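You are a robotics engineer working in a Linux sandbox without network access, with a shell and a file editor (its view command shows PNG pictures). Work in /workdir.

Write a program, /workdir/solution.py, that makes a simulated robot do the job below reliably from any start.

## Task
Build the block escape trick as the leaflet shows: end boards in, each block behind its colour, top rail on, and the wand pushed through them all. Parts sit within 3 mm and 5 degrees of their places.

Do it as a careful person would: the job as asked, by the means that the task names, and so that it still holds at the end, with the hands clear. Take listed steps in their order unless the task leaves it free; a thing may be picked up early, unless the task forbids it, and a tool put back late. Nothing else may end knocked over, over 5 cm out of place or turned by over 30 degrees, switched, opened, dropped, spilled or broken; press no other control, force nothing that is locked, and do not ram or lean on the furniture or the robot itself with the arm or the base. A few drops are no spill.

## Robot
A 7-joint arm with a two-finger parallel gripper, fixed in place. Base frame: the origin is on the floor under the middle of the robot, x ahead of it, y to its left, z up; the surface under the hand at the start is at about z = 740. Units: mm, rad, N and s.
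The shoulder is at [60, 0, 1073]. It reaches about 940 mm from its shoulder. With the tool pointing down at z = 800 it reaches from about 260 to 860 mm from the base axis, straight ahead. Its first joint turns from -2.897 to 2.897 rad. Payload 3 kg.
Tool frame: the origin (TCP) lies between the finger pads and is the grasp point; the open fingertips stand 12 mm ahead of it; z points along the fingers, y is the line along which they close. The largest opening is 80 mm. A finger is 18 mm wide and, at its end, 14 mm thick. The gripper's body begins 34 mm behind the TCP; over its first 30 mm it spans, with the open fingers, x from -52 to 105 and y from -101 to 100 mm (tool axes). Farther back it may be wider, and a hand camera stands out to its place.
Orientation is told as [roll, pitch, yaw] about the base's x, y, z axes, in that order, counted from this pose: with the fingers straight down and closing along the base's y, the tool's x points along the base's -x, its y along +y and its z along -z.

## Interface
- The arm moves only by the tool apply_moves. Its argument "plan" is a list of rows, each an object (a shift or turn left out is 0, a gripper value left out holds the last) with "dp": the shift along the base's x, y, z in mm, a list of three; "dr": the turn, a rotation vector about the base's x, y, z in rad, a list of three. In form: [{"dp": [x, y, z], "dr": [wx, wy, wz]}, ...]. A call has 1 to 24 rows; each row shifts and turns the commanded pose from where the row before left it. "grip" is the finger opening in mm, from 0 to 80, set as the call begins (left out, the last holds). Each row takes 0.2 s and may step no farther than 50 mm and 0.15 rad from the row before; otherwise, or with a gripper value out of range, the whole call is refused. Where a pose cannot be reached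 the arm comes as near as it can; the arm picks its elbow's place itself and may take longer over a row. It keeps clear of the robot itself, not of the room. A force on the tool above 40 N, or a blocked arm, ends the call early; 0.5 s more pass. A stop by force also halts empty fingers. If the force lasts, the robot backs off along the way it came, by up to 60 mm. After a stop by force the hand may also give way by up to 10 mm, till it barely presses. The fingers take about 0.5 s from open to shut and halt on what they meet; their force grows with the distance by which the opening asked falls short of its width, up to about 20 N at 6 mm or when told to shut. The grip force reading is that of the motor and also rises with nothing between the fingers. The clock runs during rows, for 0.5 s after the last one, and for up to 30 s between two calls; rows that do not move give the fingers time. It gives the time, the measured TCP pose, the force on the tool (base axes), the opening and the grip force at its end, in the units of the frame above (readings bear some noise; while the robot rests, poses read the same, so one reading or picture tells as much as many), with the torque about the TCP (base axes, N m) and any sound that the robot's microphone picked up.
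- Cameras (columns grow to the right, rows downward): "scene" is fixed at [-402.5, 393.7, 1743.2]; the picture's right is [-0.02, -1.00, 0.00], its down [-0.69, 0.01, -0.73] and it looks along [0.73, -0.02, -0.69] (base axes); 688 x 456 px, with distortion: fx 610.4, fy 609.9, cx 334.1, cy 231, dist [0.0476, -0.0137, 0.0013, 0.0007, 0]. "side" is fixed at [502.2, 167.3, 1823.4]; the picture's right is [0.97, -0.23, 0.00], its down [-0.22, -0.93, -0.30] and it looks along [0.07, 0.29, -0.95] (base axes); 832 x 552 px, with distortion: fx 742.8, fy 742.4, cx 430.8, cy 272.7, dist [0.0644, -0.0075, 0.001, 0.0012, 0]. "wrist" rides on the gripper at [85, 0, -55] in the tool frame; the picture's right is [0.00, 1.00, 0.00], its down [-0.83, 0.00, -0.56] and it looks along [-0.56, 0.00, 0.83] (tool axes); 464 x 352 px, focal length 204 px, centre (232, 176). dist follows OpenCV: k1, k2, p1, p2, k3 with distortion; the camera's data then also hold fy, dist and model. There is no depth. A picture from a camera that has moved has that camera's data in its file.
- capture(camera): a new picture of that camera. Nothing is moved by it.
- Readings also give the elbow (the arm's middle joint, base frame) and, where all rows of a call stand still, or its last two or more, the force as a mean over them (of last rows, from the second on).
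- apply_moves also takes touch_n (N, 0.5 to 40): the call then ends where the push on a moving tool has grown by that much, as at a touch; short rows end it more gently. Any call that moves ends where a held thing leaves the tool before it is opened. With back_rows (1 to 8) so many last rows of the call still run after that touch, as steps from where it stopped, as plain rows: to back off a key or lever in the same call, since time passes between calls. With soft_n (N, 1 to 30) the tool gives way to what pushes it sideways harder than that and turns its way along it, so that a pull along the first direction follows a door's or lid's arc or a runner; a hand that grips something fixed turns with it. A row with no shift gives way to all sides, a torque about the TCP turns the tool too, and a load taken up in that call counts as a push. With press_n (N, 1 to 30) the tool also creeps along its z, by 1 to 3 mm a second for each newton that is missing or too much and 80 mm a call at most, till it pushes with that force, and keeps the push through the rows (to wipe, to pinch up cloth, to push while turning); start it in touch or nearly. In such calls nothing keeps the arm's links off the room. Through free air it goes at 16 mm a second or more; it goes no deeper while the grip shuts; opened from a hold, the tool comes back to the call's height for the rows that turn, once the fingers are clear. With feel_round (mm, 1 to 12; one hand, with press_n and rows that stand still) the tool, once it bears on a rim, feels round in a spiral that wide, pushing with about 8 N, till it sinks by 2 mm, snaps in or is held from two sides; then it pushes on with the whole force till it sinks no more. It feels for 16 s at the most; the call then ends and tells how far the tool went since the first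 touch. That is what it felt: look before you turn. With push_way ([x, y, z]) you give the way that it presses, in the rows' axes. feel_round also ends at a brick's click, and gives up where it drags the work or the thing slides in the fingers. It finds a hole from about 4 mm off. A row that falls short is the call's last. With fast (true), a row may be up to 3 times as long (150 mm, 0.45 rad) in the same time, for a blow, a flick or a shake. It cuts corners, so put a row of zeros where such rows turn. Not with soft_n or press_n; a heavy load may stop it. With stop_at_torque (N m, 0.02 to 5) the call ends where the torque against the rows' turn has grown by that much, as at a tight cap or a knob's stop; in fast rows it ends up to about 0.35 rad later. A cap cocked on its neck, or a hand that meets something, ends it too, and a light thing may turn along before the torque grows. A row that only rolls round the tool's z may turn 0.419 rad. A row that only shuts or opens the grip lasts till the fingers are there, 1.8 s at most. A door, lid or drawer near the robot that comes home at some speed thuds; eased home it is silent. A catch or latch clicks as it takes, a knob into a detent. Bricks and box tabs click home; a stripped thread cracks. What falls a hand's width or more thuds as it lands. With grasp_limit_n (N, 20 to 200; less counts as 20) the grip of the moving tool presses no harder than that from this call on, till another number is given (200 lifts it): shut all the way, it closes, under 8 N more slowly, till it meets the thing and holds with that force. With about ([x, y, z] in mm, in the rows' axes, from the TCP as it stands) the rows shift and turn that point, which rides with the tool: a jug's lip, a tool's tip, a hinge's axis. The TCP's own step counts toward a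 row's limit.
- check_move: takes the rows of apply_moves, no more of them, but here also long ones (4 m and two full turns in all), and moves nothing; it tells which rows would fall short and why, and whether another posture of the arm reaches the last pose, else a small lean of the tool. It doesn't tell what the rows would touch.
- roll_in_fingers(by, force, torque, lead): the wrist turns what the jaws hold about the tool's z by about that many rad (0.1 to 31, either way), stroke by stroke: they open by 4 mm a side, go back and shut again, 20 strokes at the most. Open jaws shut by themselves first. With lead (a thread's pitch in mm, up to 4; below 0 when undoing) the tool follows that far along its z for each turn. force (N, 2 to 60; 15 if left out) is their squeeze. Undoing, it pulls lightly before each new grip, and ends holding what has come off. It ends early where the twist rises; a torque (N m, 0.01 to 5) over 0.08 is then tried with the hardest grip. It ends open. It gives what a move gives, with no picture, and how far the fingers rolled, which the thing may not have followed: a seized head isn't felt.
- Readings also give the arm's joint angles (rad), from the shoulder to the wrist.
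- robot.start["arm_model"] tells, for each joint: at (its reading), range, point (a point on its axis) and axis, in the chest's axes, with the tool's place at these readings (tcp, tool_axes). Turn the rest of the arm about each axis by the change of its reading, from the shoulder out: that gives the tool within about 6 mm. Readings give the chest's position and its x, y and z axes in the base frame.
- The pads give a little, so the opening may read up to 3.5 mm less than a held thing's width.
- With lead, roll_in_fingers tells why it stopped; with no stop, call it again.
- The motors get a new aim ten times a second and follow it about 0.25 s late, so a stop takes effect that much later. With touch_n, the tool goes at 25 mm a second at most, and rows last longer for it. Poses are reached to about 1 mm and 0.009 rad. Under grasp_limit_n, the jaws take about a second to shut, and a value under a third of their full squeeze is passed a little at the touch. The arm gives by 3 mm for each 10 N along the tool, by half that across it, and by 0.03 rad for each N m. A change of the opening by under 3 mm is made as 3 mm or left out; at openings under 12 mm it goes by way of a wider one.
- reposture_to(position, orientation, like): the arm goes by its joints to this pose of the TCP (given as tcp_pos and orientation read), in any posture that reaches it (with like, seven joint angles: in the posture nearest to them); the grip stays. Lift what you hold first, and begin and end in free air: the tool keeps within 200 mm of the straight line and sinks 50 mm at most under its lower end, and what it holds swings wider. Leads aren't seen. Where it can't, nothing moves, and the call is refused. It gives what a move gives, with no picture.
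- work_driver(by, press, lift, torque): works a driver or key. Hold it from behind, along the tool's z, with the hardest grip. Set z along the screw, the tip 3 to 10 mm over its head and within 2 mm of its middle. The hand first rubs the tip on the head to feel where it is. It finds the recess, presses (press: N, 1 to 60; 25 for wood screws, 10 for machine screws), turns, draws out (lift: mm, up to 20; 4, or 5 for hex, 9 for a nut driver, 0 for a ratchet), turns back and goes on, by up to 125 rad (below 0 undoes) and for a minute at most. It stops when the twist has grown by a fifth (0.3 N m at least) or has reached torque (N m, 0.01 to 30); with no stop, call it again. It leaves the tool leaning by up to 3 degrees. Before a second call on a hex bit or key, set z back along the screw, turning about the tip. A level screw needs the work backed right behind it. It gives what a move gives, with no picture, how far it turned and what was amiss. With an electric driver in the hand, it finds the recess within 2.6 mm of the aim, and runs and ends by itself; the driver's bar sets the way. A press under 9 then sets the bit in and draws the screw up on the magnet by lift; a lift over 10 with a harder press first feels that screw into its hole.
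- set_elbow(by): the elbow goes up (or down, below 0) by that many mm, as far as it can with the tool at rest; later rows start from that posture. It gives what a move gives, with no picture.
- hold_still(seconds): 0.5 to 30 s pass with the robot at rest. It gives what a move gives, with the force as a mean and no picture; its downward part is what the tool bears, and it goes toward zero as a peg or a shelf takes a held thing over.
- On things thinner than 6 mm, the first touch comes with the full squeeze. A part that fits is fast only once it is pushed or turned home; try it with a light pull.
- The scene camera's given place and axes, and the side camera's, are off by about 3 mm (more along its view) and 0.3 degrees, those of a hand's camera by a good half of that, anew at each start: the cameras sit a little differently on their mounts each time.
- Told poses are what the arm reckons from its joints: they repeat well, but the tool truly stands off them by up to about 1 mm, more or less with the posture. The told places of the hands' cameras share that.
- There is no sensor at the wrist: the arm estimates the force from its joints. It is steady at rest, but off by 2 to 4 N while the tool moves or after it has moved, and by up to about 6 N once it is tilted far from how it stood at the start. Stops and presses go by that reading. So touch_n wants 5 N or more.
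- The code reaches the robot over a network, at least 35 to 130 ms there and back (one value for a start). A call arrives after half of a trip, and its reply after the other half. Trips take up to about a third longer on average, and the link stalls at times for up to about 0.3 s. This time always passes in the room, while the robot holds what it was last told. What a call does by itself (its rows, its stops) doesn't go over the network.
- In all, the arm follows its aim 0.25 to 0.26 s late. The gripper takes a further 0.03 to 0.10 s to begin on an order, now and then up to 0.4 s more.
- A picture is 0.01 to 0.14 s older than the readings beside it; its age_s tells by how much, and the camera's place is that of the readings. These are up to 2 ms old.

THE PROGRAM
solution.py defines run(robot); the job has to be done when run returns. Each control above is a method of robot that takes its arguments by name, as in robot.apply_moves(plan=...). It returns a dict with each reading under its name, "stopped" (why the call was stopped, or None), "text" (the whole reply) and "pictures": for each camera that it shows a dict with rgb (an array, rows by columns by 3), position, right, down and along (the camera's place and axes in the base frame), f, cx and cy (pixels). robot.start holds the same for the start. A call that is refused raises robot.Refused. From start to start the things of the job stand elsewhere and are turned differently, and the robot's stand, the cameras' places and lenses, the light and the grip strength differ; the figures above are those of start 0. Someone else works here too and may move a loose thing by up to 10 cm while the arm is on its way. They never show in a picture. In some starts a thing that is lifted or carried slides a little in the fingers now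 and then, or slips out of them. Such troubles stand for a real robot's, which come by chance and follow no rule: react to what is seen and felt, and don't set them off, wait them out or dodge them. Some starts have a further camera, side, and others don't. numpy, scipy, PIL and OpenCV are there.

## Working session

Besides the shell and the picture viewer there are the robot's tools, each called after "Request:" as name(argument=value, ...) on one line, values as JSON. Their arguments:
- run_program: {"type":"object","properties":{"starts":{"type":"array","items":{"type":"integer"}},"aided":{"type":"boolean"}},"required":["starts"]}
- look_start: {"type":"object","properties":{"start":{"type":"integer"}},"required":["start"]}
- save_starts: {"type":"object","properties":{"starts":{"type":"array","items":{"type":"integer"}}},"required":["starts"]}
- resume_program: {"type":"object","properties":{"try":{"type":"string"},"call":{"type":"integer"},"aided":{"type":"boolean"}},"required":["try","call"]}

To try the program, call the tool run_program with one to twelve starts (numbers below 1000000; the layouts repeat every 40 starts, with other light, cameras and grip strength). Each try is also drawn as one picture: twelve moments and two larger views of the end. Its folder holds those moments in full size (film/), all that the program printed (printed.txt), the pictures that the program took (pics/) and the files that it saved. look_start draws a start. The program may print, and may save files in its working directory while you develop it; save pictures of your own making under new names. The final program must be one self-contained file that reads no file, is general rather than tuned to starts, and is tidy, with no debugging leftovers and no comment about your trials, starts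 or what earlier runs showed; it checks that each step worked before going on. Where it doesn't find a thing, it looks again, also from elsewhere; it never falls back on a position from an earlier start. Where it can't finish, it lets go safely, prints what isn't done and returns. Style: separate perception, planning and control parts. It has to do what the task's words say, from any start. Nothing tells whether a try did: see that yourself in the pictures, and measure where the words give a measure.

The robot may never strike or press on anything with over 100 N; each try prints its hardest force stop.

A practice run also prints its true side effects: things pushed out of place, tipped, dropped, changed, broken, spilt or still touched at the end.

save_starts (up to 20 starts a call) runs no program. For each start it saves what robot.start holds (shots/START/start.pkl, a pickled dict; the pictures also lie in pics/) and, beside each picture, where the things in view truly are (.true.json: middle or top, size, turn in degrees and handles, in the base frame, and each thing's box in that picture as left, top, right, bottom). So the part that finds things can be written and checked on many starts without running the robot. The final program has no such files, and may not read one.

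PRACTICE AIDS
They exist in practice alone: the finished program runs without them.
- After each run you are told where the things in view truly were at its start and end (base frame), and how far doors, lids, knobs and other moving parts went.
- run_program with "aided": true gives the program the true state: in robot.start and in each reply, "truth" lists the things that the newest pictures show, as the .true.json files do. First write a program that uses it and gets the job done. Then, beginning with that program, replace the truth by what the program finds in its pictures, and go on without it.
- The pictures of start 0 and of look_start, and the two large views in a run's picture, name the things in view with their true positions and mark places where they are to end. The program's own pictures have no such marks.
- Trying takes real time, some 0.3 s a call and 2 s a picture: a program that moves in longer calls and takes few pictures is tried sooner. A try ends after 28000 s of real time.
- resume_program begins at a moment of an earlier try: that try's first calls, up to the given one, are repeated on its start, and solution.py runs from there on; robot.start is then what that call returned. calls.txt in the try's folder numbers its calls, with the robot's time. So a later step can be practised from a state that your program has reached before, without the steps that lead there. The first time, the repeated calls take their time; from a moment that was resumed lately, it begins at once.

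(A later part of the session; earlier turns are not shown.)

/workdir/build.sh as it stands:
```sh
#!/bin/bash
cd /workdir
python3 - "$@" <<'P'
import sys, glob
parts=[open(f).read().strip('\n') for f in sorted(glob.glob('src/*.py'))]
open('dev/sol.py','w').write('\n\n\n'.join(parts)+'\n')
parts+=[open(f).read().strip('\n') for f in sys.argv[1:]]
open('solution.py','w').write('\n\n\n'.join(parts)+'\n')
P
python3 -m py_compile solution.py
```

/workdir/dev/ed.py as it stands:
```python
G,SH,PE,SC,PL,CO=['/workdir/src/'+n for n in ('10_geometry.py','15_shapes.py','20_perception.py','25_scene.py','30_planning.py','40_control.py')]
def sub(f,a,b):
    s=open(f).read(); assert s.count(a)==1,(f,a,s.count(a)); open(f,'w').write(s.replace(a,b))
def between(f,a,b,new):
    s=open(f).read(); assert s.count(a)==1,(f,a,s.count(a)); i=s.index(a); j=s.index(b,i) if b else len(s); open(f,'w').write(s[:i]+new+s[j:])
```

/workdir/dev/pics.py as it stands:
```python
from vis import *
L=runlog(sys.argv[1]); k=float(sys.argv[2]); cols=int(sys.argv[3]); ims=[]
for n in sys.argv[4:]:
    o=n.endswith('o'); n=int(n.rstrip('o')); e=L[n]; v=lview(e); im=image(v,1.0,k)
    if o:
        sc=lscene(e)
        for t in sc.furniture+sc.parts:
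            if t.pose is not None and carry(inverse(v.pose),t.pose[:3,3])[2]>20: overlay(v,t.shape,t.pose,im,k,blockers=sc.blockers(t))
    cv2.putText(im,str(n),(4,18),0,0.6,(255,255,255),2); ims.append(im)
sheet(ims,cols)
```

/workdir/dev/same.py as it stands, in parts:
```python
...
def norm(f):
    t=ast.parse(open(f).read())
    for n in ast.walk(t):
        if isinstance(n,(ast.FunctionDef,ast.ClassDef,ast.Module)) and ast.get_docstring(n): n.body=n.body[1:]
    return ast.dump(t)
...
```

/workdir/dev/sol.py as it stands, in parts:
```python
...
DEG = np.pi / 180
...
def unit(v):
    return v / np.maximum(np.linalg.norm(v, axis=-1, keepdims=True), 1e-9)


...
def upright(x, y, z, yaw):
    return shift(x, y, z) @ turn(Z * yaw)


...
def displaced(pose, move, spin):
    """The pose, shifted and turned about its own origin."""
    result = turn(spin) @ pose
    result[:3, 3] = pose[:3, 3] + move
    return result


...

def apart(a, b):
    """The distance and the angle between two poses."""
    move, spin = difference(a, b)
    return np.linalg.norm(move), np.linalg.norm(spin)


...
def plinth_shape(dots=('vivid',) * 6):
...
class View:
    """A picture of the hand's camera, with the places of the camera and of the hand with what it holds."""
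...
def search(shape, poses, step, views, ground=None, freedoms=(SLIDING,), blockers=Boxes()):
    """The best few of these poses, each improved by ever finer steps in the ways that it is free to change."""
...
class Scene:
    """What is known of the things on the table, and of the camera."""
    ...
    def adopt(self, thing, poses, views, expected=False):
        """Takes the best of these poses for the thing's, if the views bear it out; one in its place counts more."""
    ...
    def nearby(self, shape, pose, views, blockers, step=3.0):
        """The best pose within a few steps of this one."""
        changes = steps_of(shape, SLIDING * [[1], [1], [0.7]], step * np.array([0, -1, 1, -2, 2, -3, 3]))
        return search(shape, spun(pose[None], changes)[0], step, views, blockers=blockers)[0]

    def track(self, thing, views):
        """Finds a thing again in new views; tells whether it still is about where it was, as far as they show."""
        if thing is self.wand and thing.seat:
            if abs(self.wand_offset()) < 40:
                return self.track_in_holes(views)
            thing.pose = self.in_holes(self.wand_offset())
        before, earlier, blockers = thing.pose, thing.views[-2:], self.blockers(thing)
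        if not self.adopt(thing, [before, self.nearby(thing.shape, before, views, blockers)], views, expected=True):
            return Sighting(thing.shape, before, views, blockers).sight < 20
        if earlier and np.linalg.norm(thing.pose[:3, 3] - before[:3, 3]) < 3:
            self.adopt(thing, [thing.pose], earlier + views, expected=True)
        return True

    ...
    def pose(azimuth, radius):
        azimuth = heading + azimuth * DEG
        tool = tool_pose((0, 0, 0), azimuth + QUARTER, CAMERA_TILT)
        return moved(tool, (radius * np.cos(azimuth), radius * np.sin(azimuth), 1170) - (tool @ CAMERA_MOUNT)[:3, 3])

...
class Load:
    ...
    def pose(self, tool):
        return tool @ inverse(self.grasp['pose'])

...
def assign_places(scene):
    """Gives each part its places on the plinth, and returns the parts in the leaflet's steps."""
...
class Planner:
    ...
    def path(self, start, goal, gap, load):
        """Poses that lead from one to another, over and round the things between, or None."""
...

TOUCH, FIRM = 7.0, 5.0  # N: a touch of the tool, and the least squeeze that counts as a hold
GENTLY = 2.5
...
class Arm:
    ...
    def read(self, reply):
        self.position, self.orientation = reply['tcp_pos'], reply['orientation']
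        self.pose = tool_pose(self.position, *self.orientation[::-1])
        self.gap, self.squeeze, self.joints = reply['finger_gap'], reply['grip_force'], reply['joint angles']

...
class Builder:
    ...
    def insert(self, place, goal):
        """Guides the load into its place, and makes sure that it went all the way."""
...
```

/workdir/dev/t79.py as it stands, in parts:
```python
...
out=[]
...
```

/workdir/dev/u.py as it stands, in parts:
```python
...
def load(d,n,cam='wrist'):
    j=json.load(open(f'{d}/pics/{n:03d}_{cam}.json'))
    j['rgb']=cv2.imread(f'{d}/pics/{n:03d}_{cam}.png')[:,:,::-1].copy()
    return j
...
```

Request:
run_program(starts=[1080,1082,1087,1088,1093,1094,1097,1102,1103,1108], aided=true)

```text
start 1080: the program ran to its end; ended at 401 s after 236 calls; force stops 0; side effects: none; picture: runs/050_start1080/film.png
truly, at the start (base frame, mm): weighted plinth middle [506.0, 374.0, 755.0], turned -124.0 degrees; green block middle [420.0, 612.0, 762.0], turned -54.0 degrees; red block middle [415.0, 520.0, 762.0], turned -43.0 degrees; yellow block middle [376.0, 662.0, 762.0], turned -133.0 degrees; purple block middle [328.0, 619.0, 762.0], turned -49.0 degrees; orange block middle [463.0, 562.0, 762.0], turned 41.0 degrees; blue block middle [372.0, 570.0, 762.0], turned 41.0 degrees; end board middle [444.0, 686.0, 774.0], turned -49.0 degrees; end board middle [497.0, 626.0, 774.0], turned -49.0 degrees; top rail middle [871.0, 320.0, 762.0], turned -45.0 degrees; black wand middle [836.0, 284.0, 762.0], turned -45.0 degrees; red t-shirt middle [225.0, 828.0, 790.0], its own corners (two of the hem, then the upper outer ends) [[264.0, 728.0, 746.0], [254.0, 763.0, 745.0], [321.0, 787.0, 774.0], [311.0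, 777.0, 748.0]], the middle of its top edge [199.0, 884.0, 823.0], 12% lying open
truly, at the end (base frame, mm): weighted plinth middle [507.0, 374.0, 755.0], turned -124.0 degrees; green block middle [557.0, 449.0, 781.0], turned -124.0 degrees; red block middle [537.0, 419.0, 781.0], turned -124.0 degrees; yellow block middle [517.0, 389.0, 781.0], turned -124.0 degrees; purple block middle [497.0, 360.0, 781.0], turned -124.0 degrees; orange block middle [477.0, 330.0, 781.0], turned 56.0 degrees; blue block middle [457.0, 299.0, 781.0], turned 57.0 degrees; end board middle [442.0, 276.0, 786.0], turned -123.0 degrees; end board middle [572.0, 472.0, 786.0], turned -124.0 degrees; top rail middle [507.0, 375.0, 807.0], turned 56.0 degrees; black wand middle [507.0, 375.0, 780.0], turned 56.0 degrees; block escape leaflet middle [775.0, 633.0, 873.0], turned -45.0 degrees; block tray middle [421.0, 613.0, 746.0], turned -49.0 degrees; wand tray middle [855.0, 304.0, 751.0], turned -45.0 degrees

start 1082: the program ran to its end; ended at 364 s after 208 calls; force stops 0; side effects: none; picture: runs/050_start1082/film.png
truly, at the start (base frame, mm): weighted plinth middle [518.0, -148.0, 755.0], turned -100.0 degrees; green block middle [638.0, 208.0, 762.0], turned -32.0 degrees; red block middle [547.0, 155.0, 762.0], turned -92.0 degrees; yellow block middle [628.0, 277.0, 762.0], turned 178.0 degrees; purple block middle [565.0, 285.0, 762.0], turned -98.0 degrees; orange block middle [611.0, 146.0, 762.0], turned -8.0 degrees; blue block middle [546.0, 230.0, 762.0], turned 84.0 degrees; end board middle [691.0, 242.0, 774.0], turned -98.0 degrees; end board middle [681.0, 163.0, 774.0], turned -98.0 degrees; top rail middle [740.0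, -315.0, 762.0], turned -92.0 degrees; black wand middle [690.0, -313.0, 762.0], turned -92.0 degrees; block tray middle [622.0, 211.0, 746.0], turned -98.0 degrees; red t-shirt middle [644.0, 476.0, 790.0], its own corners (two of the hem, then the upper outer ends) [[601.0, 378.0, 746.0], [619.0, 410.0, 745.0], [684.0, 380.0, 774.0], [669.0, 380.0, 748.0]], the middle of its top edge [666.0, 534.0, 823.0], 12% lying open; washing basket middle [650.0, 480.0, 782.0], turned 180.0 degrees
truly, at the end (base frame, mm): weighted plinth middle [518.0, -148.0, 755.0], turned -100.0 degrees; green block middle [534.0, -59.0, 781.0], turned -100.0 degrees; red block middle [527.0, -95.0, 781.0], turned -100.0 degrees; yellow block middle [521.0, -130.0, 781.0], turned 80.0 degrees; purple block middle [514.0, -165.0, 781.0], turned -101.0 degrees; orange block middle [508.0, -201.0, 781.0], turned -100.0 degrees; blue block middle [501.0, -236.0, 781.0], turned 79.0 degrees; end board middle [539.0, -32.0, 786.0], turned -100.0 degrees; end board middle [496.0, -263.0, 786.0], turned -100.0 degrees; top rail middle [518.0, -147.0, 807.0], turned -100.0 degrees; black wand middle [517.0, -147.0, 780.0], turned -100.0 degrees; block tray middle [622.0, 211.0, 746.0], turned -98.0 degrees; block escape leaflet middle [895.0, -20.0, 873.0], turned -90.0 degrees; wand tray middle [718.0, -314.0, 751.0], turned -92.0 degrees

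start 1087: the program ran to its end; ended at 529 s after 305 calls; force stops 0; side effects: none; picture: runs/050_start1087/film.png
truly, at the start (base frame, mm): weighted plinth middle [564.0, -173.0, 755.0], turned 82.0 degrees; green block middle [648.0, 218.0, 762.0], turned -95.0 degrees; red block middle [584.0, 152.0, 762.0], turned -84.0 degrees; yellow block middle [648.0, 284.0, 762.0], turned -174.0 degrees; purple block middle [584.0, 284.0, 762.0], turned -90.0 degrees; orange block middle [648.0, 152.0, 762.0], turned 0.0 degrees; blue block middle [566.0, 226.0, 762.0], turned 176.0 degrees; end board middle [715.0, 258.0, 774.0], turned -90.0 degrees; end board middle [715.0, 178.0, 774.0], turned -90.0 degrees; top rail middle [742.0, -340.0, 762.0], turned -90.0 degrees; black wand middle [692.0, -340.0, 762.0], turned -90.0 degrees
truly, at the end (base frame, mm): weighted plinth middle [564.0, -173.0, 755.0], turned 82.0 degrees; green block middle [552.0, -262.0, 781.0], turned -98.0 degrees; red block middle [557.0, -226.0, 781.0], turned -98.0 degrees; yellow block middle [562.0, -191.0, 781.0], turned 82.0 degrees; purple block middle [566.0, -155.0, 781.0], turned 82.0 degrees; orange block middle [572.0, -119.0, 781.0], turned -98.0 degrees; blue block middle [577.0, -84.0, 781.0], turned 82.0 degrees; end board middle [581.0, -56.0, 787.0], turned -98.0 degrees; end board middle [548.0, -289.0, 787.0], turned -98.0 degrees; top rail middle [564.0, -172.0, 807.0], turned -98.0 degrees; black wand middle [565.0, -173.0, 780.0], turned -98.0 degrees; block tray middle [650.0, 218.0, 746.0], turned -90.0 degrees; block escape leaflet middle [896.0, 26.0, 873.0], turned -89.0 degrees; wand tray middle [720.0, -340.0, 751.0], turned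 -90.0 degrees

start 1088: the program ran to its end; ended at 356 s after 214 calls; force stops 0; side effects: none; picture: runs/050_start1088/film.png
truly, at the start (base frame, mm): weighted plinth middle [603.0, -119.0, 755.0], turned -164.0 degrees; green block middle [604.0, 166.0, 762.0], turned -99.0 degrees; red block middle [536.0, 104.0, 762.0], turned -88.0 degrees; yellow block middle [609.0, 232.0, 762.0], turned -178.0 degrees; purple block middle [545.0, 236.0, 762.0], turned -94.0 degrees; orange block middle [599.0, 100.0, 762.0], turned -4.0 degrees; blue block middle [555.0, 189.0, 762.0], turned 178.0 degrees; end board middle [674.0, 201.0, 774.0], turned -94.0 degrees; end board middle [668.0, 121.0, 774.0], turned -94.0 degrees; top rail middle [742.0, -390.0, 762.0], turned -90.0 degrees; black wand middle [692.0, -390.0, 762.0], turned -90.0 degrees; wand tray middle [720.0, -390.0, 751.0], turned -90.0 degrees
truly, at the end (base frame, mm): weighted plinth middle [603.0, -118.0, 755.0], turned -164.0 degrees; green block middle [691.0, -94.0, 781.0], turned -164.0 degrees; red block middle [656.0, -104.0, 781.0], turned -164.0 degrees; yellow block middle [620.0, -113.0, 781.0], turned -165.0 degrees; purple block middle [587.0, -123.0, 781.0], turned -164.0 degrees; orange block middle [551.0, -133.0, 781.0], turned 15.0 degrees; blue block middle [517.0, -142.0, 781.0], turned -165.0 degrees; end board middle [491.0, -149.0, 786.0], turned -164.0 degrees; end board middle [717.0, -86.0, 786.0], turned -164.0 degrees; top rail middle [604.0, -117.0, 807.0], turned 16.0 degrees; black wand middle [604.0, -118.0, 780.0], turned -164.0 degrees; block escape leaflet middle [895.0, -70.0, 873.0], turned -90.0 degrees; block tray middle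 [606.0, 166.0, 746.0], turned -94.0 degrees; wand tray middle [720.0, -390.0, 751.0], turned -90.0 degrees

start 1093: the program ran to its end; ended at 351 s after 202 calls; force stops 0; side effects: none; picture: runs/050_start1093/film.png
truly, at the start (base frame, mm): weighted plinth middle [388.0, 417.0, 755.0], turned -169.0 degrees; green block middle [274.0, 683.0, 762.0], turned -141.0 degrees; red block middle [294.0, 572.0, 762.0], turned -52.0 degrees; yellow block middle [231.0, 717.0, 762.0], turned -128.0 degrees; purple block middle [187.0, 671.0, 762.0], turned -44.0 degrees; orange block middle [326.0, 625.0, 762.0], turned 46.0 degrees; blue block middle [234.0, 625.0, 762.0], turned 46.0 degrees; end board middle [297.0, 747.0, 774.0], turned -44.0 degrees; end board middle [354.0, 691.0, 774.0], turned -44.0 degrees; top rail middle [757.0, 358.0, 762.0], turned -43.0 degrees; black wand middle [722.0, 321.0, 762.0], turned -43.0 degrees; block tray middle [280.0, 672.0, 746.0], turned -44.0 degrees
truly, at the end (base frame, mm): weighted plinth middle [388.0, 417.0, 755.0], turned -169.0 degrees; green block middle [476.0, 435.0, 781.0], turned -169.0 degrees; red block middle [441.0, 428.0, 781.0], turned 11.0 degrees; yellow block middle [406.0, 421.0, 781.0], turned -169.0 degrees; purple block middle [370.0, 414.0, 781.0], turned 11.0 degrees; orange block middle [335.0, 407.0, 781.0], turned 11.0 degrees; blue block middle [300.0, 401.0, 781.0], turned 11.0 degrees; end board middle [273.0, 395.0, 786.0], turned 11.0 degrees; end board middle [503.0, 440.0, 786.0], turned -169.0 degrees; top rail middle [389.0, 418.0, 807.0], turned 11.0 degrees; black wand middle [388.0, 418.0, 780.0], turned -169.0 degrees; wand tray middle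 [742.0, 342.0, 751.0], turned -43.0 degrees; block escape leaflet middle [655.0, 680.0, 873.0], turned -45.0 degrees; block tray middle [280.0, 672.0, 746.0], turned -44.0 degrees

start 1094: the program ran to its end; ended at 423 s after 256 calls; force stops 0; side effects: none; picture: runs/050_start1094/film.png
truly, at the start (base frame, mm): weighted plinth middle [564.0, -81.0, 755.0], turned 5.0 degrees; green block middle [628.0, 173.0, 762.0], turned -99.0 degrees; red block middle [560.0, 111.0, 762.0], turned -88.0 degrees; yellow block middle [632.0, 239.0, 762.0], turned -178.0 degrees; purple block middle [568.0, 243.0, 762.0], turned -94.0 degrees; orange block middle [624.0, 107.0, 762.0], turned -4.0 degrees; blue block middle [564.0, 177.0, 762.0], turned -4.0 degrees; end board middle [697.0, 209.0, 774.0], turned -94.0 degrees; end board middle [692.0, 129.0, 774.0], turned -94.0 degrees; top rail middle [742.0, -390.0, 762.0], turned -90.0 degrees; black wand middle [692.0, -390.0, 762.0], turned -90.0 degrees; block tray middle [630.0, 173.0, 746.0], turned -94.0 degrees
truly, at the end (base frame, mm): weighted plinth middle [564.0, -81.0, 755.0], turned 5.0 degrees; green block middle [475.0, -89.0, 781.0], turned -175.0 degrees; red block middle [511.0, -86.0, 781.0], turned -175.0 degrees; yellow block middle [547.0, -82.0, 781.0], turned -175.0 degrees; purple block middle [582.0, -79.0, 781.0], turned -175.0 degrees; orange block middle [618.0, -76.0, 781.0], turned 5.0 degrees; blue block middle [654.0, -73.0, 781.0], turned 5.0 degrees; end board middle [682.0, -70.0, 786.0], turned -175.0 degrees; end board middle [447.0, -92.0, 786.0], turned -175.0 degrees; top rail middle [565.0, -81.0, 807.0], turned -175.0 degrees; black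 wand middle [564.0, -81.0, 780.0], turned 5.0 degrees; block escape leaflet middle [897.0, -95.0, 873.0], turned -90.0 degrees; block tray middle [630.0, 173.0, 746.0], turned -94.0 degrees; wand tray middle [720.0, -390.0, 751.0], turned -90.0 degrees

start 1097: the program ran to its end; ended at 456 s after 271 calls; force stops 0; side effects: none; picture: runs/050_start1097/film.png
truly, at the start (base frame, mm): weighted plinth middle [608.0, 73.0, 755.0], turned -9.0 degrees; green block middle [630.0, 358.0, 762.0], turned -109.0 degrees; red block middle [552.0, 309.0, 762.0], turned -98.0 degrees; yellow block middle [646.0, 422.0, 762.0], turned 172.0 degrees; purple block middle [584.0, 437.0, 762.0], turned -104.0 degrees; orange block middle [615.0, 294.0, 762.0], turned -14.0 degrees; blue block middle [568.0, 353.0, 762.0], turned 81.0 degrees; end board middle [705.0, 381.0, 774.0], turned -104.0 degrees; end board middle [686.0, 303.0, 774.0], turned -104.0 degrees; top rail middle [787.0, -262.0, 762.0], turned -88.0 degrees; black wand middle [737.0, -263.0, 762.0], turned -88.0 degrees; block tray middle [632.0, 357.0, 746.0], turned -104.0 degrees
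truly, at the end (base frame, mm): weighted plinth middle [606.0, 73.0, 755.0], turned -10.0 degrees; green block middle [518.0, 88.0, 781.0], turned 170.0 degrees; red block middle [553.0, 82.0, 781.0], turned 170.0 degrees; yellow block middle [589.0, 76.0, 781.0], turned 170.0 degrees; purple block middle [624.0, 70.0, 781.0], turned 170.0 degrees; orange block middle [660.0, 64.0, 781.0], turned -10.0 degrees; blue block middle [695.0, 58.0, 781.0], turned -10.0 degrees; end board middle [491.0, 93.0, 786.0], turned 170.0 degrees; end board middle [722.0, 53.0, 786.0], turned 170.0 degrees; top rail middle [606.0, 73.0, 807.0], turned -10.0 degrees; black wand middle [607.0, 73.0, 780.0], turned -10.0 degrees; block escape leaflet middle [883.0, 175.0, 873.0], turned -91.0 degrees; block tray middle [632.0, 357.0, 746.0], turned -104.0 degrees; wand tray middle [765.0, -262.0, 751.0], turned -88.0 degrees

start 1102: the program ran to its end; ended at 466 s after 257 calls; force stops 0; side effects: none; picture: runs/050_start1102/film.png
truly, at the start (base frame, mm): weighted plinth middle [620.0, 297.0, 755.0], turned -36.0 degrees; green block middle [396.0, 638.0, 762.0], turned -54.0 degrees; red block middle [391.0, 546.0, 762.0], turned -43.0 degrees; yellow block middle [352.0, 687.0, 762.0], turned -133.0 degrees; purple block middle [311.0, 642.0, 762.0], turned 86.0 degrees; orange block middle [439.0, 588.0, 762.0], turned 41.0 degrees; blue block middle [348.0, 595.0, 762.0], turned 41.0 degrees; end board middle [419.0, 712.0, 774.0], turned -49.0 degrees; end board middle [472.0, 652.0, 774.0], turned -49.0 degrees; top rail middle [889.0, 292.0, 762.0], turned -48.0 degrees; black wand middle [852.0, 259.0, 762.0], turned -48.0 degrees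; block tray middle [397.0, 639.0, 746.0], turned -49.0 degrees
truly, at the end (base frame, mm): weighted plinth middle [620.0, 297.0, 755.0], turned -36.0 degrees; green block middle [547.0, 350.0, 781.0], turned -35.0 degrees; red block middle [576.0, 329.0, 781.0], turned -36.0 degrees; yellow block middle [605.0, 308.0, 781.0], turned 144.0 degrees; purple block middle [635.0, 287.0, 781.0], turned -36.0 degrees; orange block middle [664.0, 266.0, 781.0], turned -36.0 degrees; blue block middle [693.0, 245.0, 781.0], turned -36.0 degrees; end board middle [524.0, 366.0, 786.0], turned -36.0 degrees; end board middle [715.0, 229.0, 786.0], turned -36.0 degrees; top rail middle [619.0, 298.0, 807.0], turned -36.0 degrees; black wand middle [620.0, 297.0, 780.0], turned -36.0 degrees; wand tray middle [873.0, 278.0, 751.0], turned -48.0 degrees

start 1103: the program ran to its end; ended at 361 s after 218 calls; force stops 0; side effects: none; picture: runs/050_start1103/film.png
truly, at the start (base frame, mm): weighted plinth middle [406.0, 429.0, 755.0], turned -130.0 degrees; green block middle [244.0, 702.0, 762.0], turned -44.0 degrees; red block middle [239.0, 601.0, 762.0], turned -42.0 degrees; yellow block middle [193.0, 744.0, 762.0], turned -123.0 degrees; purple block middle [152.0, 695.0, 762.0], turned -39.0 degrees; orange block middle [285.0, 671.0, 762.0], turned 163.0 degrees; blue block middle [203.0, 653.0, 762.0], turned 51.0 degrees; end board middle [255.0, 780.0, 774.0], turned -39.0 degrees; end board middle [317.0, 729.0, 774.0], turned -39.0 degrees; top rail middle [730.0, 390.0, 762.0], turned -45.0 degrees; black wand middle [694.0, 355.0, 762.0], turned -45.0 degrees
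truly, at the end (base frame, mm): weighted plinth middle [406.0, 429.0, 755.0], turned -130.0 degrees; green block middle [464.0, 498.0, 781.0], turned -130.0 degrees; red block middle [441.0, 470.0, 781.0], turned -130.0 degrees; yellow block middle [418.0, 443.0, 781.0], turned -130.0 degrees; purple block middle [395.0, 415.0, 781.0], turned -130.0 degrees; orange block middle [372.0, 387.0, 781.0], turned -130.0 degrees; blue block middle [348.0, 360.0, 781.0], turned 50.0 degrees; end board middle [481.0, 519.0, 786.0], turned -129.0 degrees; end board middle [330.0, 339.0, 786.0], turned -130.0 degrees; top rail middle [405.0, 429.0, 807.0], turned 50.0 degrees; black wand middle [406.0, 428.0, 780.0], turned 50.0 degrees; block escape leaflet middle [614.0, 727.0, 873.0], turned -43.0 degrees; wand tray middle [714.0, 375.0, 751.0], turned -45.0 degrees; block tray middle [245.0, 704.0, 746.0], turned -39.0 degrees

start 1108: the program ran to its end; ended at 450 s after 274 calls; force stops 0; side effects: none; picture: runs/050_start1108/film.png
truly, at the start (base frame, mm): weighted plinth middle [554.0, 111.0, 755.0], turned 24.0 degrees; green block middle [619.0, 351.0, 762.0], turned -99.0 degrees; red block middle [551.0, 289.0, 762.0], turned -88.0 degrees; yellow block middle [623.0, 417.0, 762.0], turned -178.0 degrees; purple block middle [559.0, 421.0, 762.0], turned -94.0 degrees; orange block middle [610.0, 270.0, 762.0], turned -128.0 degrees; blue block middle [541.0, 341.0, 762.0], turned -65.0 degrees; end board middle [688.0, 387.0, 774.0], turned -94.0 degrees; end board middle [683.0, 307.0, 774.0], turned -94.0 degrees; top rail middle [742.0, -190.0, 762.0], turned -90.0 degrees; black wand middle [692.0, -190.0, 762.0],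 turned -90.0 degrees; wand tray middle [720.0, -190.0, 751.0], turned -90.0 degrees; block escape leaflet middle [895.0, 130.0, 873.0], turned -90.0 degrees
truly, at the end (base frame, mm): weighted plinth middle [554.0, 110.0, 755.0], turned 24.0 degrees; green block middle [472.0, 74.0, 781.0], turned -156.0 degrees; red block middle [505.0, 88.0, 781.0], turned -156.0 degrees; yellow block middle [538.0, 103.0, 781.0], turned -156.0 degrees; purple block middle [571.0, 117.0, 781.0], turned -156.0 degrees; orange block middle [604.0, 132.0, 781.0], turned -156.0 degrees; blue block middle [637.0, 147.0, 781.0], turned -156.0 degrees; end board middle [662.0, 158.0, 786.0], turned -156.0 degrees; end board middle [447.0, 62.0, 786.0], turned -156.0 degrees; top rail middle [555.0, 110.0, 807.0], turned 24.0 degrees; black wand middle [554.0, 110.0, 780.0], turned -156.0 degrees; block escape leaflet middle [895.0, 130.0, 873.0], turned -90.0 degrees; block tray middle [621.0, 351.0, 746.0], turned -94.0 degrees; wand tray middle [720.0, -190.0, 751.0], turned -90.0 degrees
```

```bash
cd /workdir && for d in runs/050_*; do echo "== ${d#runs/050_}"; grep -h "SETBACK\|VERDICT\|PUSHED\|STOP\|SOUND\|CRASH\|SHOVED" $d/hook.txt | sed 's/felt \[[^]]*\] \[[^]]*\]//' | cut -c1-125; cat $d/printed.txt; done; grep -h "SEIZE top rail" runs/050_start1080/hook.txt runs/050_start1102/hook.txt | cut -c1-100
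```

```text
== start1080
[307s c187 p42]    STOP stopped in row 1: the held thing left the tool; the commanded pose is now the measured one [] [829.3,
[308s c188 p42] SETBACK in move : the arm was stopped on its way 
[390s c230 p51] PUSHED to -0.2  [-3.2, -0.4, 2.0] gap 10.5
[400s c235 p53] VERDICT n 10 worst 1.0 top rail yaw 1 wand [-0.8 -0.6  0. ]
== start1082
[353s c202 p48] PUSHED to 0.2  [0.2, -0.9, 3.7] gap 10.4
[363s c207 p50] VERDICT n 10 worst 1.7 end board yaw 1 wand [-0.8 -1.2  0. ]
== start1087
[162s c91 p23] SETBACK in seize : the green block could not be gripped  [-2.4, 0.7, -0.2] gap 45.8
[169s c94 p24] SETBACK in approach : the green block is not where it was 
[194s c109 p28]    STOP stopped in row 4: the held thing left the tool; the commanded pose is now the measured one [] [647.1,
[195s c110 p28] SETBACK in move : the arm was stopped on its way 
[286s c172 p41]    STOP stopped in row 10: the held thing left the tool; the commanded pose is now the measured one [] [620.7
[286s c172 p41]    SOUND ['heard: thud']
[288s c173 p41] SETBACK in move : the arm was stopped on its way 
[393s c239 p55]    STOP stopped in row 16: the held thing left the tool; the commanded pose is now the measured one [] [601.9
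[394s c240 p55] SETBACK in move : the arm was stopped on its way 
[427s c256 p59]    STOP stopped in row 1: the held thing left the tool; the commanded pose is now the measured one [] [707.4,
[428s c257 p59] SETBACK in move : the arm was stopped on its way 
[518s c299 p68] PUSHED to -1.1  [-2.0, -1.0, 5.1] gap 10.9
[528s c304 p70] VERDICT n 10 worst 1.4 end board yaw 0 wand [ 0.1 -1.   0. ]
== start1088
[346s c208 p47] PUSHED to 0.3  [-1.1, 1.3, 0.3] gap 10.7
[355s c213 p49] VERDICT n 10 worst 1.7 green block yaw 1 wand [-1.   0.3  0. ]
== start1093
[332s c196 p45] PUSHED to -0.3  [-1.4, 1.9, 1.9] gap 10.6
[350s c201 p47] VERDICT n 10 worst 1.4 top rail yaw 0 wand [-0.2 -1.   0. ]
== start1094
[182s c108 p26]    STOP stopped in row 5: the held thing left the tool; the commanded pose is now the measured one [] [601.4,
[183s c109 p26] SETBACK in move : the arm was stopped on its way 
[281s c177 p41]    STOP stopped in row 4: the held thing left the tool; the commanded pose is now the measured one [] [723.1,
[282s c178 p41] SETBACK in move : the arm was stopped on its way 
[376s c231 p53] PUSHED to -140.1  [-0.6, -1.0, -0.2] gap 10.5
[394s c241 p54] PUSHED to -55.2  [-0.3, -0.7, 1.1] gap 10.5
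[410s c250 p55] PUSHED to 0.2  [-0.9, 0.3, -0.8] gap 10.5
[422s c255 p57] VERDICT n 10 worst 1.2 end board yaw 0 wand [ 0. -0.  0.]
== start1097
[138s c76 p20]    STOP stopped in row 7: the held thing left the tool; the commanded pose is now the measured one [] [564.2, 
[140s c77 p20] SETBACK in move : the arm was stopped on its way 
[228s c138 p33]    STOP stopped in row 11: the held thing left the tool; the commanded pose is now the measured one [] [661.2
[230s c139 p33] SETBACK in move : the arm was stopped on its way 
[295s c175 p41]    STOP stopped in row 3: the held thing left the tool; the commanded pose is now the measured one [] [555.2,
[296s c176 p41] SETBACK in move : the arm was stopped on its way 
[421s c254 p59] PUSHED to -140.4  [0.6, 2.4, -0.2] gap 10.9
[445s c265 p60] PUSHED to -0.5  [0.8, 1.6, 0.9] gap 10.6
[455s c270 p62] VERDICT n 10 worst 1.0 black wand yaw 0 wand [1.  0.2 0. ]
== start1102
[126s c61 p17]    STOP stopped in row 11: the held thing left the tool; the commanded pose is now the measured one [] [535.9,
[126s c61 p17]    SOUND ['heard: thud']
[127s c62 p17] SETBACK in move : the arm was stopped on its way 
[275s c157 p36]    STOP stopped in row 8: the held thing left the tool; the commanded pose is now the measured one [] [213.1,
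[276s c158 p36] SETBACK in move : the arm was stopped on its way 
[449s c250 p57] PUSHED to 0.2  [-1.0, -1.3, 0.7] gap 11.2
[465s c256 p59] VERDICT n 10 worst 1.4 top rail yaw 1 wand [-0.  0.  0.]
== start1103
[317s c193 p45] PUSHED to 139.8  [0.3, 0.1, -1.0] gap 10.9
[335s c203 p46] PUSHED to 56.0  [0.8, 0.9, -1.1] gap 10.9
[351s c212 p47] PUSHED to 0.1  [0.0, 0.1, 1.0] gap 10.9
[360s c217 p49] VERDICT n 10 worst 1.0 black wand yaw 1 wand [0.8 0.6 0. ]
== start1108
[141s c77 p20]    STOP stopped in row 6: the held thing left the tool; the commanded pose is now the measured one [] [542.2, 
[141s c77 p20]    SOUND ['heard: thud']
[142s c78 p20] SETBACK in move : the arm was stopped on its way 
[319s c193 p43] SETBACK in seize : the top rail could not be gripped  [-0.3, -1.4, 0.7] gap 51.5
[391s c240 p53] PUSHED to -140.6  [-0.8, -1.8, -0.6] gap 10.8
[404s c249 p54] PUSHED to -112.4  [-2.7, -0.4, 0.4] gap 10.5
[424s c259 p55] PUSHED to -22.2  [-1.5, -1.6, 0.3] gap 10.8
[438s c268 p56] PUSHED to 0.2  [-1.4, -1.0, 1.0] gap 10.5
[449s c273 p58] VERDICT n 10 worst 1.0 top rail yaw 0 wand [0. 0. 0.]
[260s c155 p37] SEIZE top rail w40 gap46 at [108.    1.8   7.8] r831 tw-73 p-0 ro13 read 38.8 off [ 
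[280s c169 p39] SEIZE top rail w38 gap52 at [50.  0.  8.] r663 tw-77 p0 ro0 read 37.4 off [0.2 0.  0
[349s c196 p47] SEIZE top rail w40 gap46 at [109.4   1.8   7.7] r839 tw-76 p-10 ro13 read 38.8 off [
[373s c210 p49] SEIZE top rail w38 gap52 at [-50.   0.   8.] r556 tw7 p-0 ro0 read 37.5 off [0.3 0. 
```

```bash
cd /workdir && python3 - <<'EOF'
import pickle,glob,numpy as np
for f,n0 in (('runs/050_start1087/log.pkl',91),('runs/050_start1108/log.pkl',193)):
    L=pickle.load(open(f,'rb'))
    for n,name,k,r in L['calls']:
        if n0-4<=n<=n0: print(n,{a:b for a,b in k.items() if a!='plan'},r['tcp_pos'],r['finger_gap'],r['grip_force'],str(r['stopped'])[:60])
    print()
F=[r['grip_force'] for f in glob.glob('runs/0[345]*/log.pkl') for n,name,k,r in pickle.load(open(f,'rb'))['calls'] if k.get('grip')==0 and r['finger_gap']>6]
print(len(F),np.sort(F)[:6])
EOF
grep -B3 -A4 "could not be gripped" runs/050_start1108/hook.txt runs/050_start1087/hook.txt -h | cut -c1-170
```

```text
87 {'grip': 46.0} [648.4, 218.1, 798.5] 45.8 0.1 None
88 {'touch_n': 7.0} [648.7, 218.8, 768.0] 45.8 0.0 None
89 {'grip': 0.0} [648.5, 218.7, 767.9] 0.0 18.7 None
90 {'grip': 46.0} [648.5, 218.7, 767.9] 45.8 0.2 None
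91 {} [647.8, 218.4, 838.2] 45.8 0.1 None

189 {'grip': 52.0} [733.5, -240.4, 803.9] 51.5 0.0 None
190 {'touch_n': 7.0} [741.9, -240.6, 775.1] 51.5 0.1 None
191 {'grip': 0.0} [742.8, -241.5, 779.9] 0.0 31.2 None
192 {'grip': 52.0} [742.5, -241.6, 780.2] 52.1 0.0 None
193 {} [722.7, -239.8, 841.9] 52.1 0.1 None

641 [19.4 19.4 19.5 19.5 19.6 19.6]
[305s c186 p42]   track end board True [0.5 0.1 0.3] [-0.  -0.  -0.5] q37/0.25  SEAT [0.5 1.  0. ] [-0.1 -0.1  0.7]
[305s c186 p42]   track end board True [-0.4 -0.   0.5] [-0.1  0.1  0.1] q37/0.22  SEAT [-0.3  0.4  0.2] [-0.1  0.1 -0.3]
[310s c188 p43]   track top rail True [-0.8 -0.   3.5] [-0.   0.2  0.2] q66/0.39  
[319s c193 p43] SETBACK in seize : the top rail could not be gripped felt [ 0.8 -0.5 -0.3] [-0.1 -0.2 -0.1] [-0.3, -1.4, 0.7] gap 51.5
[320s c195 p44]   track top rail True [  1.4 -11.3  -7.3] [15.7 -0.3 -0.4] q76/0.45  
[322s c197 p45]   track top rail True [ 0.2 -0.5 -1.1] [-0.  -0.4  0.1] q82/0.48  
[327s c200 p45] SEIZE top rail w38 gap52 at [-50.    0.    6.5] r737 tw109 p-0 ro-0 read 37.5 off [0.3 0.  0.3] [0. 0. 0.]
[334s c204 p46]   held top rail True [0.5 0.3 0.6] [-0.1 -0.1  0.2] q46/0.54 
--
[150s c84 p22]   plinth True [ 0.3 -0.1  0.1] [-0.  0.  0.] q0.44 err [0.9 0.4 0.2] -0.1
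[150s c84 p22]   track red block True [ 0.2  0.3 -0.2] [0.  0.1 0.4] q67/0.52 err [0.  1.2 0. ] 0.3 SEAT [ 0.2  0.3 -0.2] [0.  0.1 0.4]
[154s c86 p23]   track green block True [ 0.1 -0.1  0. ] [0.  0.  0.3] q55/0.40 err [ 0.4  0.7 -0. ] -0.4 
[162s c91 p23] SETBACK in seize : the green block could not be gripped felt [-0.1 -0.3 -0. ] [-0.2 -0.1  0.1] [-2.4, 0.7, -0.2] gap 45.8
[169s c94 p24]   track green block False [ 0. -0.  0.] [0. 0. 0.] q-37/-0.27 err [-29.6 -77.3  -0. ] 4.6 
[169s c94 p24] SETBACK in approach : the green block is not where it was 
[169s c94 p24] HUNT green block
[174s c98 p26]   plinth True [ 0.   0.7 -0. ] [-0. -0.  0.] q0.45 err [0.2 0.5 0.1] -0.0
```

```bash
cd /workdir && python3 - <<'EOF'
import pickle,glob,numpy as np,re
rows=[]
for f in sorted(glob.glob('runs/03[6-9]*/log.pkl')+glob.glob('runs/05*/log.pkl')):
    L=pickle.load(open(f,'rb')); H=open(f[:-7]+'hook.txt').read().split('\n')
    l=next((l for l in H if 'SEIZE top rail' in l or 'top rail could not be gripped' in l),None)
    if not l: continue
    p=int(re.search(r'p(\d+)\]',l).group(1))
    ev=[e for e in L['events'] if e['kind']=='track' and e['name']=='top rail' and e['pic']<=p]
    if ev: rows.append((round(ev[-1]['pose'][2,3]-762,1),f[5:-8],re.sub(r'.*at (\[.*?\]) r\d+ tw\S+ (\S+ \S+).*',r'\1 \2',l)[-40:],[round(e['pose'][2,3],1) for e in ev]))
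rows.sort(); print(len(rows),np.percentile([r[0] for r in rows],[0,10,50,90,100]))
for r in rows[:3]+rows[-6:]: print(r)
print([r[2] for r in rows if r[1].startswith('050')])
L=pickle.load(open('runs/050_start1108/log.pkl','rb'))
print([(v['n'],[np.round(p[:3,3],1).tolist() for n,p,s in v['poses'] if n=='top rail' and p is not None],[(t['centre'],t.get('tilt')) for t in v['truth'] if t['name']=='top rail']) for v in L['views'] if v['n'] in (13,30,41,42,43,44,45,46)])
print([r['orientation'] for n,_,k,r in L['calls'] if n in (190,191)])
EOF
python3 dev/pics.py 050_start1108 1.3 2 43o 44o 2>&1 | tail -1
```

```text
46 [-1.6  -1.35 -0.55  0.35  4.4 ]
(np.float64(-1.6), '037_start207', '[-50.    0.    6.5] p-0 ro-0', [np.float64(760.4)])
(np.float64(-1.6), '038_start254', '[30.   0.   6.5] p-0 ro0', [np.float64(760.4)])
(np.float64(-1.5), '037_start201', '[-50.    0.    6.5] p-1 ro-0', [np.float64(760.5)])
(np.float64(0.3), '037_start204', '[50.   0.   6.5] p-0 ro2', [np.float64(762.3)])
(np.float64(0.4), '039_start226', '[65.4  1.8  7.7] p-10 ro13', [np.float64(762.4)])
(np.float64(0.5), '038_start220', '[50.   1.5  7.9] p-0 ro11', [np.float64(762.5)])
(np.float64(0.5), '050_start1080', '[108.    1.8   7.8] p-0 ro13', [np.float64(762.5)])
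(np.float64(0.6), '037_start200', '[108.    1.8   7.8] p-0 ro13', [np.float64(762.6)])
(np.float64(4.4), '050_start1108', '.1 -0.2 -0.1] [-0.3, -1.4, 0.7] gap 51.5', [np.float64(766.4)])
['[-50.   0.   8.] p-1 ro-0', '[30.   0.   6.5] p-0 ro0', '[30.   0.   6.5] p-0 ro-0', '[50.   0.   6.5] p-0 ro0', '[50.   0.   6.5] p-0 ro0', '[50.   0.   6.5] p-0 ro0', '[50.   0.   6.5] p-0 ro0', '[109.4   1.8   7.7] p-10 ro13', '[108.    1.8   7.8] p-0 ro13', '.1 -0.2 -0.1] [-0.3, -1.4, 0.7] gap 51.5']
[(13, [[744.5, -189.1, 763.0]], [([742.0, -190.0, 762.0], 0)]), (30, [[744.5, -189.1, 763.0]], [([742.0, -190.0, 762.0], 0)]), (41, [[744.5, -189.1, 763.0]], []), (42, [[744.5, -189.1, 763.0]], []), (43, [[744.5, -189.1, 763.0]], []), (44, [[743.6, -189.9, 766.4]], []), (45, [[756.5, -188.6, 762.4]], []), (46, [[553.8, 109.2, 834.4]], [])]
[[-0.271, 0.009, 1.576], [-0.274, 0.014, 1.574]]
```

View /workdir/v/m.png

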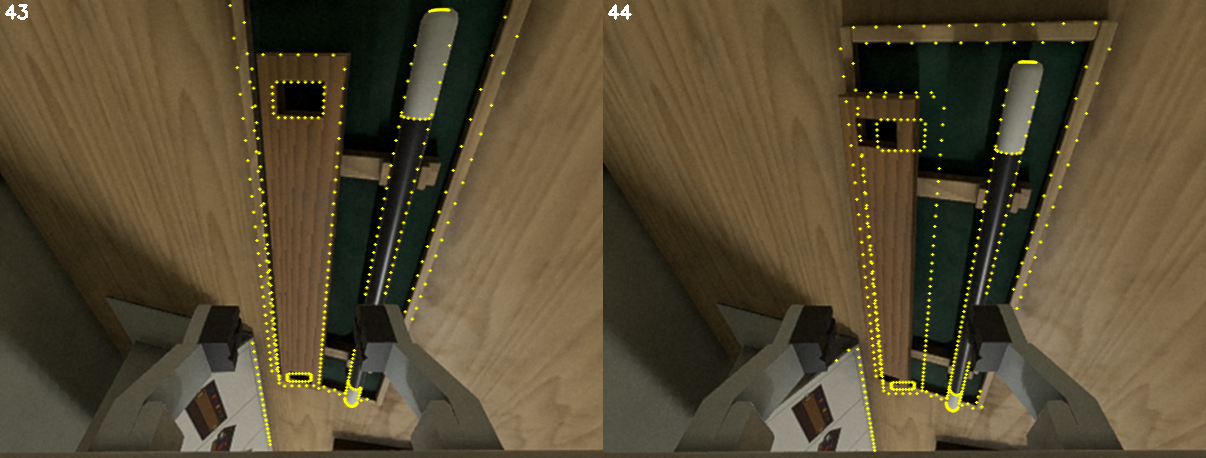

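```bash
cd /workdir && python3 - <<'EOF'
import pickle,glob,numpy as np
n=0
for f in sorted(glob.glob('runs/03[6-9]*/log.pkl')+glob.glob('runs/0[45]*/log.pkl')):
    L=pickle.load(open(f,'rb')); V={v['n']:v for v in L['views']}
    for e in L['events']:
        if e['kind']=='track' and e['name']!='wand' and e['pose'] is not False and e['pose'] is not None:
            n+=1; tilt=np.degrees(np.arccos(min(1,np.abs(e['pose'][2,:3]).max())))
            if tilt>3.5:
                T=[t for t in V[e['pic']]['truth'] if t['name']==e['name']]
                T=T and min(T,key=lambda t:np.linalg.norm(t['centre']-e['pose'][:3,3]))
                print(f[5:-8],e['pic'],e['name'],'est %.0f'%tilt,'z %.0f'%e['pose'][2,3],'true',T and (T.get('tilt'),T['centre'][2]))
print(n)
EOF
grep -n "^RESTING\|^ASKEW\|^SLIDING" solution.py; grep -n "def beats" -A4 solution.py
```

```text
038_start219 17 end board est 14 z 753 true (93, 753.0)
038_start219 20 end board est 22 z 755 true (93, 754.0)
038_start219 23 end board est 14 z 752 true (99, 752.0)
038_start221 17 end board est 8 z 755 true (98, 756.0)
038_start221 21 end board est 8 z 756 true (98, 756.0)
038_start222 17 end board est 14 z 786 true (18, 792.0)
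038_start222 19 end board est 17 z 791 true (18, 792.0)
038_start222 20 end board est 17 z 792 true (18, 792.0)
038_start222 48 top rail est 4 z 761 true (0, 762.0)
039_start231 14 end board est 4 z 789 true (8, 789.0)
039_start231 16 end board est 8 z 790 true (8, 789.0)
039_start231 17 end board est 8 z 790 true (8, 789.0)
039_start231 26 yellow block est 6 z 758 true (0, 756.0)
039_start231 27 yellow block est 6 z 758 true (0, 756.0)
050_start1094 29 blue block est 5 z 762 true (0, 762.0)
050_start1094 30 blue block est 4 z 761 true (0, 762.0)
050_start1097 40 red block est 5 z 782 true (0, 781.0)
050_start1097 41 red block est 5 z 781 true (0, 781.0)
050_start1097 44 red block est 10 z 783 true (9, 783.0)
050_start1097 45 red block est 19 z 784 true (9, 783.0)
050_start1097 46 red block est 19 z 784 true (9, 783.0)
050_start1108 43 top rail est 16 z 766 true []
1411
641:SLIDING, TIPPING = np.eye(6)[[0, 1, 5]], np.eye(6)[[2, 3, 4]]
777:RESTING = slack((10, 10, 1), (0.3, 0.3, 10))
778:ASKEW = slack((10, 10, 6), (15, 15, 10))
828:    def beats(self, other, share, lead):
829-        return self.gain > other.gain + share * abs(other.gain) + lead
830-
831-
832-def tip_contrast(pose, view):
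```

```bash
cd /workdir && cp dev/sol.py dev/sol_a.py && python3 - <<'EOF'
import sys; sys.path.insert(0,'dev')
from ed import *
sub(G,'''def apart(a, b):''','''def laid_flat(pose):
    """The pose, turned about its own origin till its steepest axis is upright."""
    axis = pose[:3, np.abs(pose[2, :3]).argmax()]
    return displaced(pose, 0, unit(np.cross(axis, Z)) * np.sign(axis[2]) * np.arccos(min(abs(axis[2]), 1)))


def apart(a, b):''')
sub(SC,'''        if not self.adopt(thing, [before, self.nearby(thing.shape, before, views, blockers)], views, expected=True):
''','''        starts = [before, self.nearby(thing.shape, before, views, blockers)]
        if not thing.seat and apart(before, laid_flat(before))[1] > 3 * DEG:
            starts.append(laid_flat(before))
        if not self.adopt(thing, starts, views, expected=True):
''')
sub(CO,"TOUCH, FIRM","TOUCH, FIRM")
sub(PL,"8: 0.9}","8: 1.6}")
EOF
./build.sh && cat > dev/flat.py <<'EOF'
import sys,glob,pickle,importlib; sys.path.insert(0,'dev')
import numpy as np
from multiprocessing import Pool
MODS={n:importlib.import_module(n) for n in ('sol_a','sol')}
def tilt(P,name): return np.degrees(np.arcsin(abs(P[2,0])) if name=='wand' else np.arccos(min(1,np.abs(P[2,:3]).max())))
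def one(f):
    L=pickle.load(open(f,'rb')); V={v['n']:v for v in L['views']}; out=[]
    for ev in L['events']:
        if ev['kind']!='track' or ev['pic'] not in V: continue
        e=V[ev['pic']]
        c=[k for k,(n,p,s) in enumerate(e['poses']) if n==ev['name'] and p is not None and not s and np.linalg.norm(p[:3,3]-ev['pose'][:3,3])<25]
        if not c or tilt(e['poses'][c[0]][1],'')<3: continue
        txt=''
        for n,M in MODS.items():
            sc=M.Scene(); sc.mount,sc.cast=e['mount'],e['cast']; sc.dots=['green','red','yellow','purple','orange','blue']; sc.plinth.shape=M.plinth_shape(sc.dots)
            A=sc.furniture+sc.parts
            for t,(_,p,s) in zip(A,e['poses']): t.pose=p
            M.assign_places(sc); t=A[c[0]]
            ok=sc.track(t,[M.View(e['pic'],e['tool'],e['gap'],e['mount'],e['cast'])])
            T=[x for x in e['truth'] if x['name'] in (ev['name'],'black '+ev['name'])]; T=T and min(T,key=lambda x:np.linalg.norm(x['centre']-t.pose[:3,3]))
            txt+=' | %d tilt %2.0f z %.1f err %.1f'%(ok,tilt(t.pose,t.name),t.pose[2,3],np.linalg.norm(T['centre']-t.pose[:3,3]) if T else np.nan)
        out.append('%s p%d %-12s true %s%s'%(f[5:-8],ev['pic'],ev['name'],T and T.get('tilt'),txt))
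    return out
if __name__=='__main__':
    R=sum(Pool(4).map(one,sorted(glob.glob('runs/03[3-9]*/log.pkl')+glob.glob('runs/0[45]*/log.pkl'))),[])
    D=[r for r in R if r.split('|')[1].strip()!=r.split('|')[2].strip()]
    print(len(R),len(D)); print('\n'.join(D))
EOF
OMP_NUM_THREADS=1 python3 dev/flat.py
```

```text
30 14
037_start200 p23 red block    true 0 | 1 tilt  3 z 761.5 err 0.9 | 1 tilt  0 z 761.6 err 1.1
038_start219 p17 end board    true 93 | 1 tilt 14 z 753.6 err 1.1 | 1 tilt 18 z 753.2 err 1.9
038_start219 p20 end board    true 93 | 1 tilt 22 z 754.8 err 1.4 | 1 tilt 18 z 753.8 err 1.0
038_start222 p51 top rail     true 0 | 1 tilt  0 z 761.3 err 1.3 | 1 tilt  0 z 761.4 err 1.3
039_start231 p26 yellow block true 0 | 1 tilt  6 z 758.3 err 2.5 | 1 tilt  0 z 757.1 err 1.4
039_start231 p27 yellow block true 0 | 1 tilt  6 z 758.2 err 2.2 | 1 tilt  0 z 757.1 err 1.2
048_start1052 p41 purple block true 0 | 1 tilt  4 z 761.4 err 0.8 | 1 tilt  0 z 761.5 err 1.1
048_start1052 p42 purple block true 0 | 1 tilt  3 z 761.5 err 0.9 | 1 tilt  0 z 761.1 err 1.3
050_start1094 p29 blue block   true 0 | 1 tilt  5 z 761.2 err 1.0 | 1 tilt  0 z 761.4 err 0.8
050_start1094 p30 blue block   true 0 | 1 tilt  5 z 760.8 err 1.5 | 1 tilt  0 z 761.1 err 1.0
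050_start1097 p41 red block    true 0 | 1 tilt  5 z 781.2 err 0.5 | 1 tilt  0 z 781.7 err 1.6
050_start1097 p45 red block    true 9 | 1 tilt 19 z 783.9 err 5.4 | 1 tilt  0 z 782.4 err 1.1
050_start1097 p46 red block    true 9 | 1 tilt 19 z 783.6 err 4.9 | 1 tilt  0 z 783.9 err 2.2
050_start1108 p43 top rail     true [] | 1 tilt 16 z 765.7 err nan | 1 tilt  0 z 762.1 err nan
```

```bash
cd /workdir && ./build.sh && awk 'length>120' solution.py | wc -l && (python3 -m pyflakes solution.py 2>/dev/null; true) && grep -c "hook\|truth" solution.py; cp solution.py solution_run051.py; cp -r src src_ctx13
wc -l solution.py
```

```text
0
0
2228 solution.py
```

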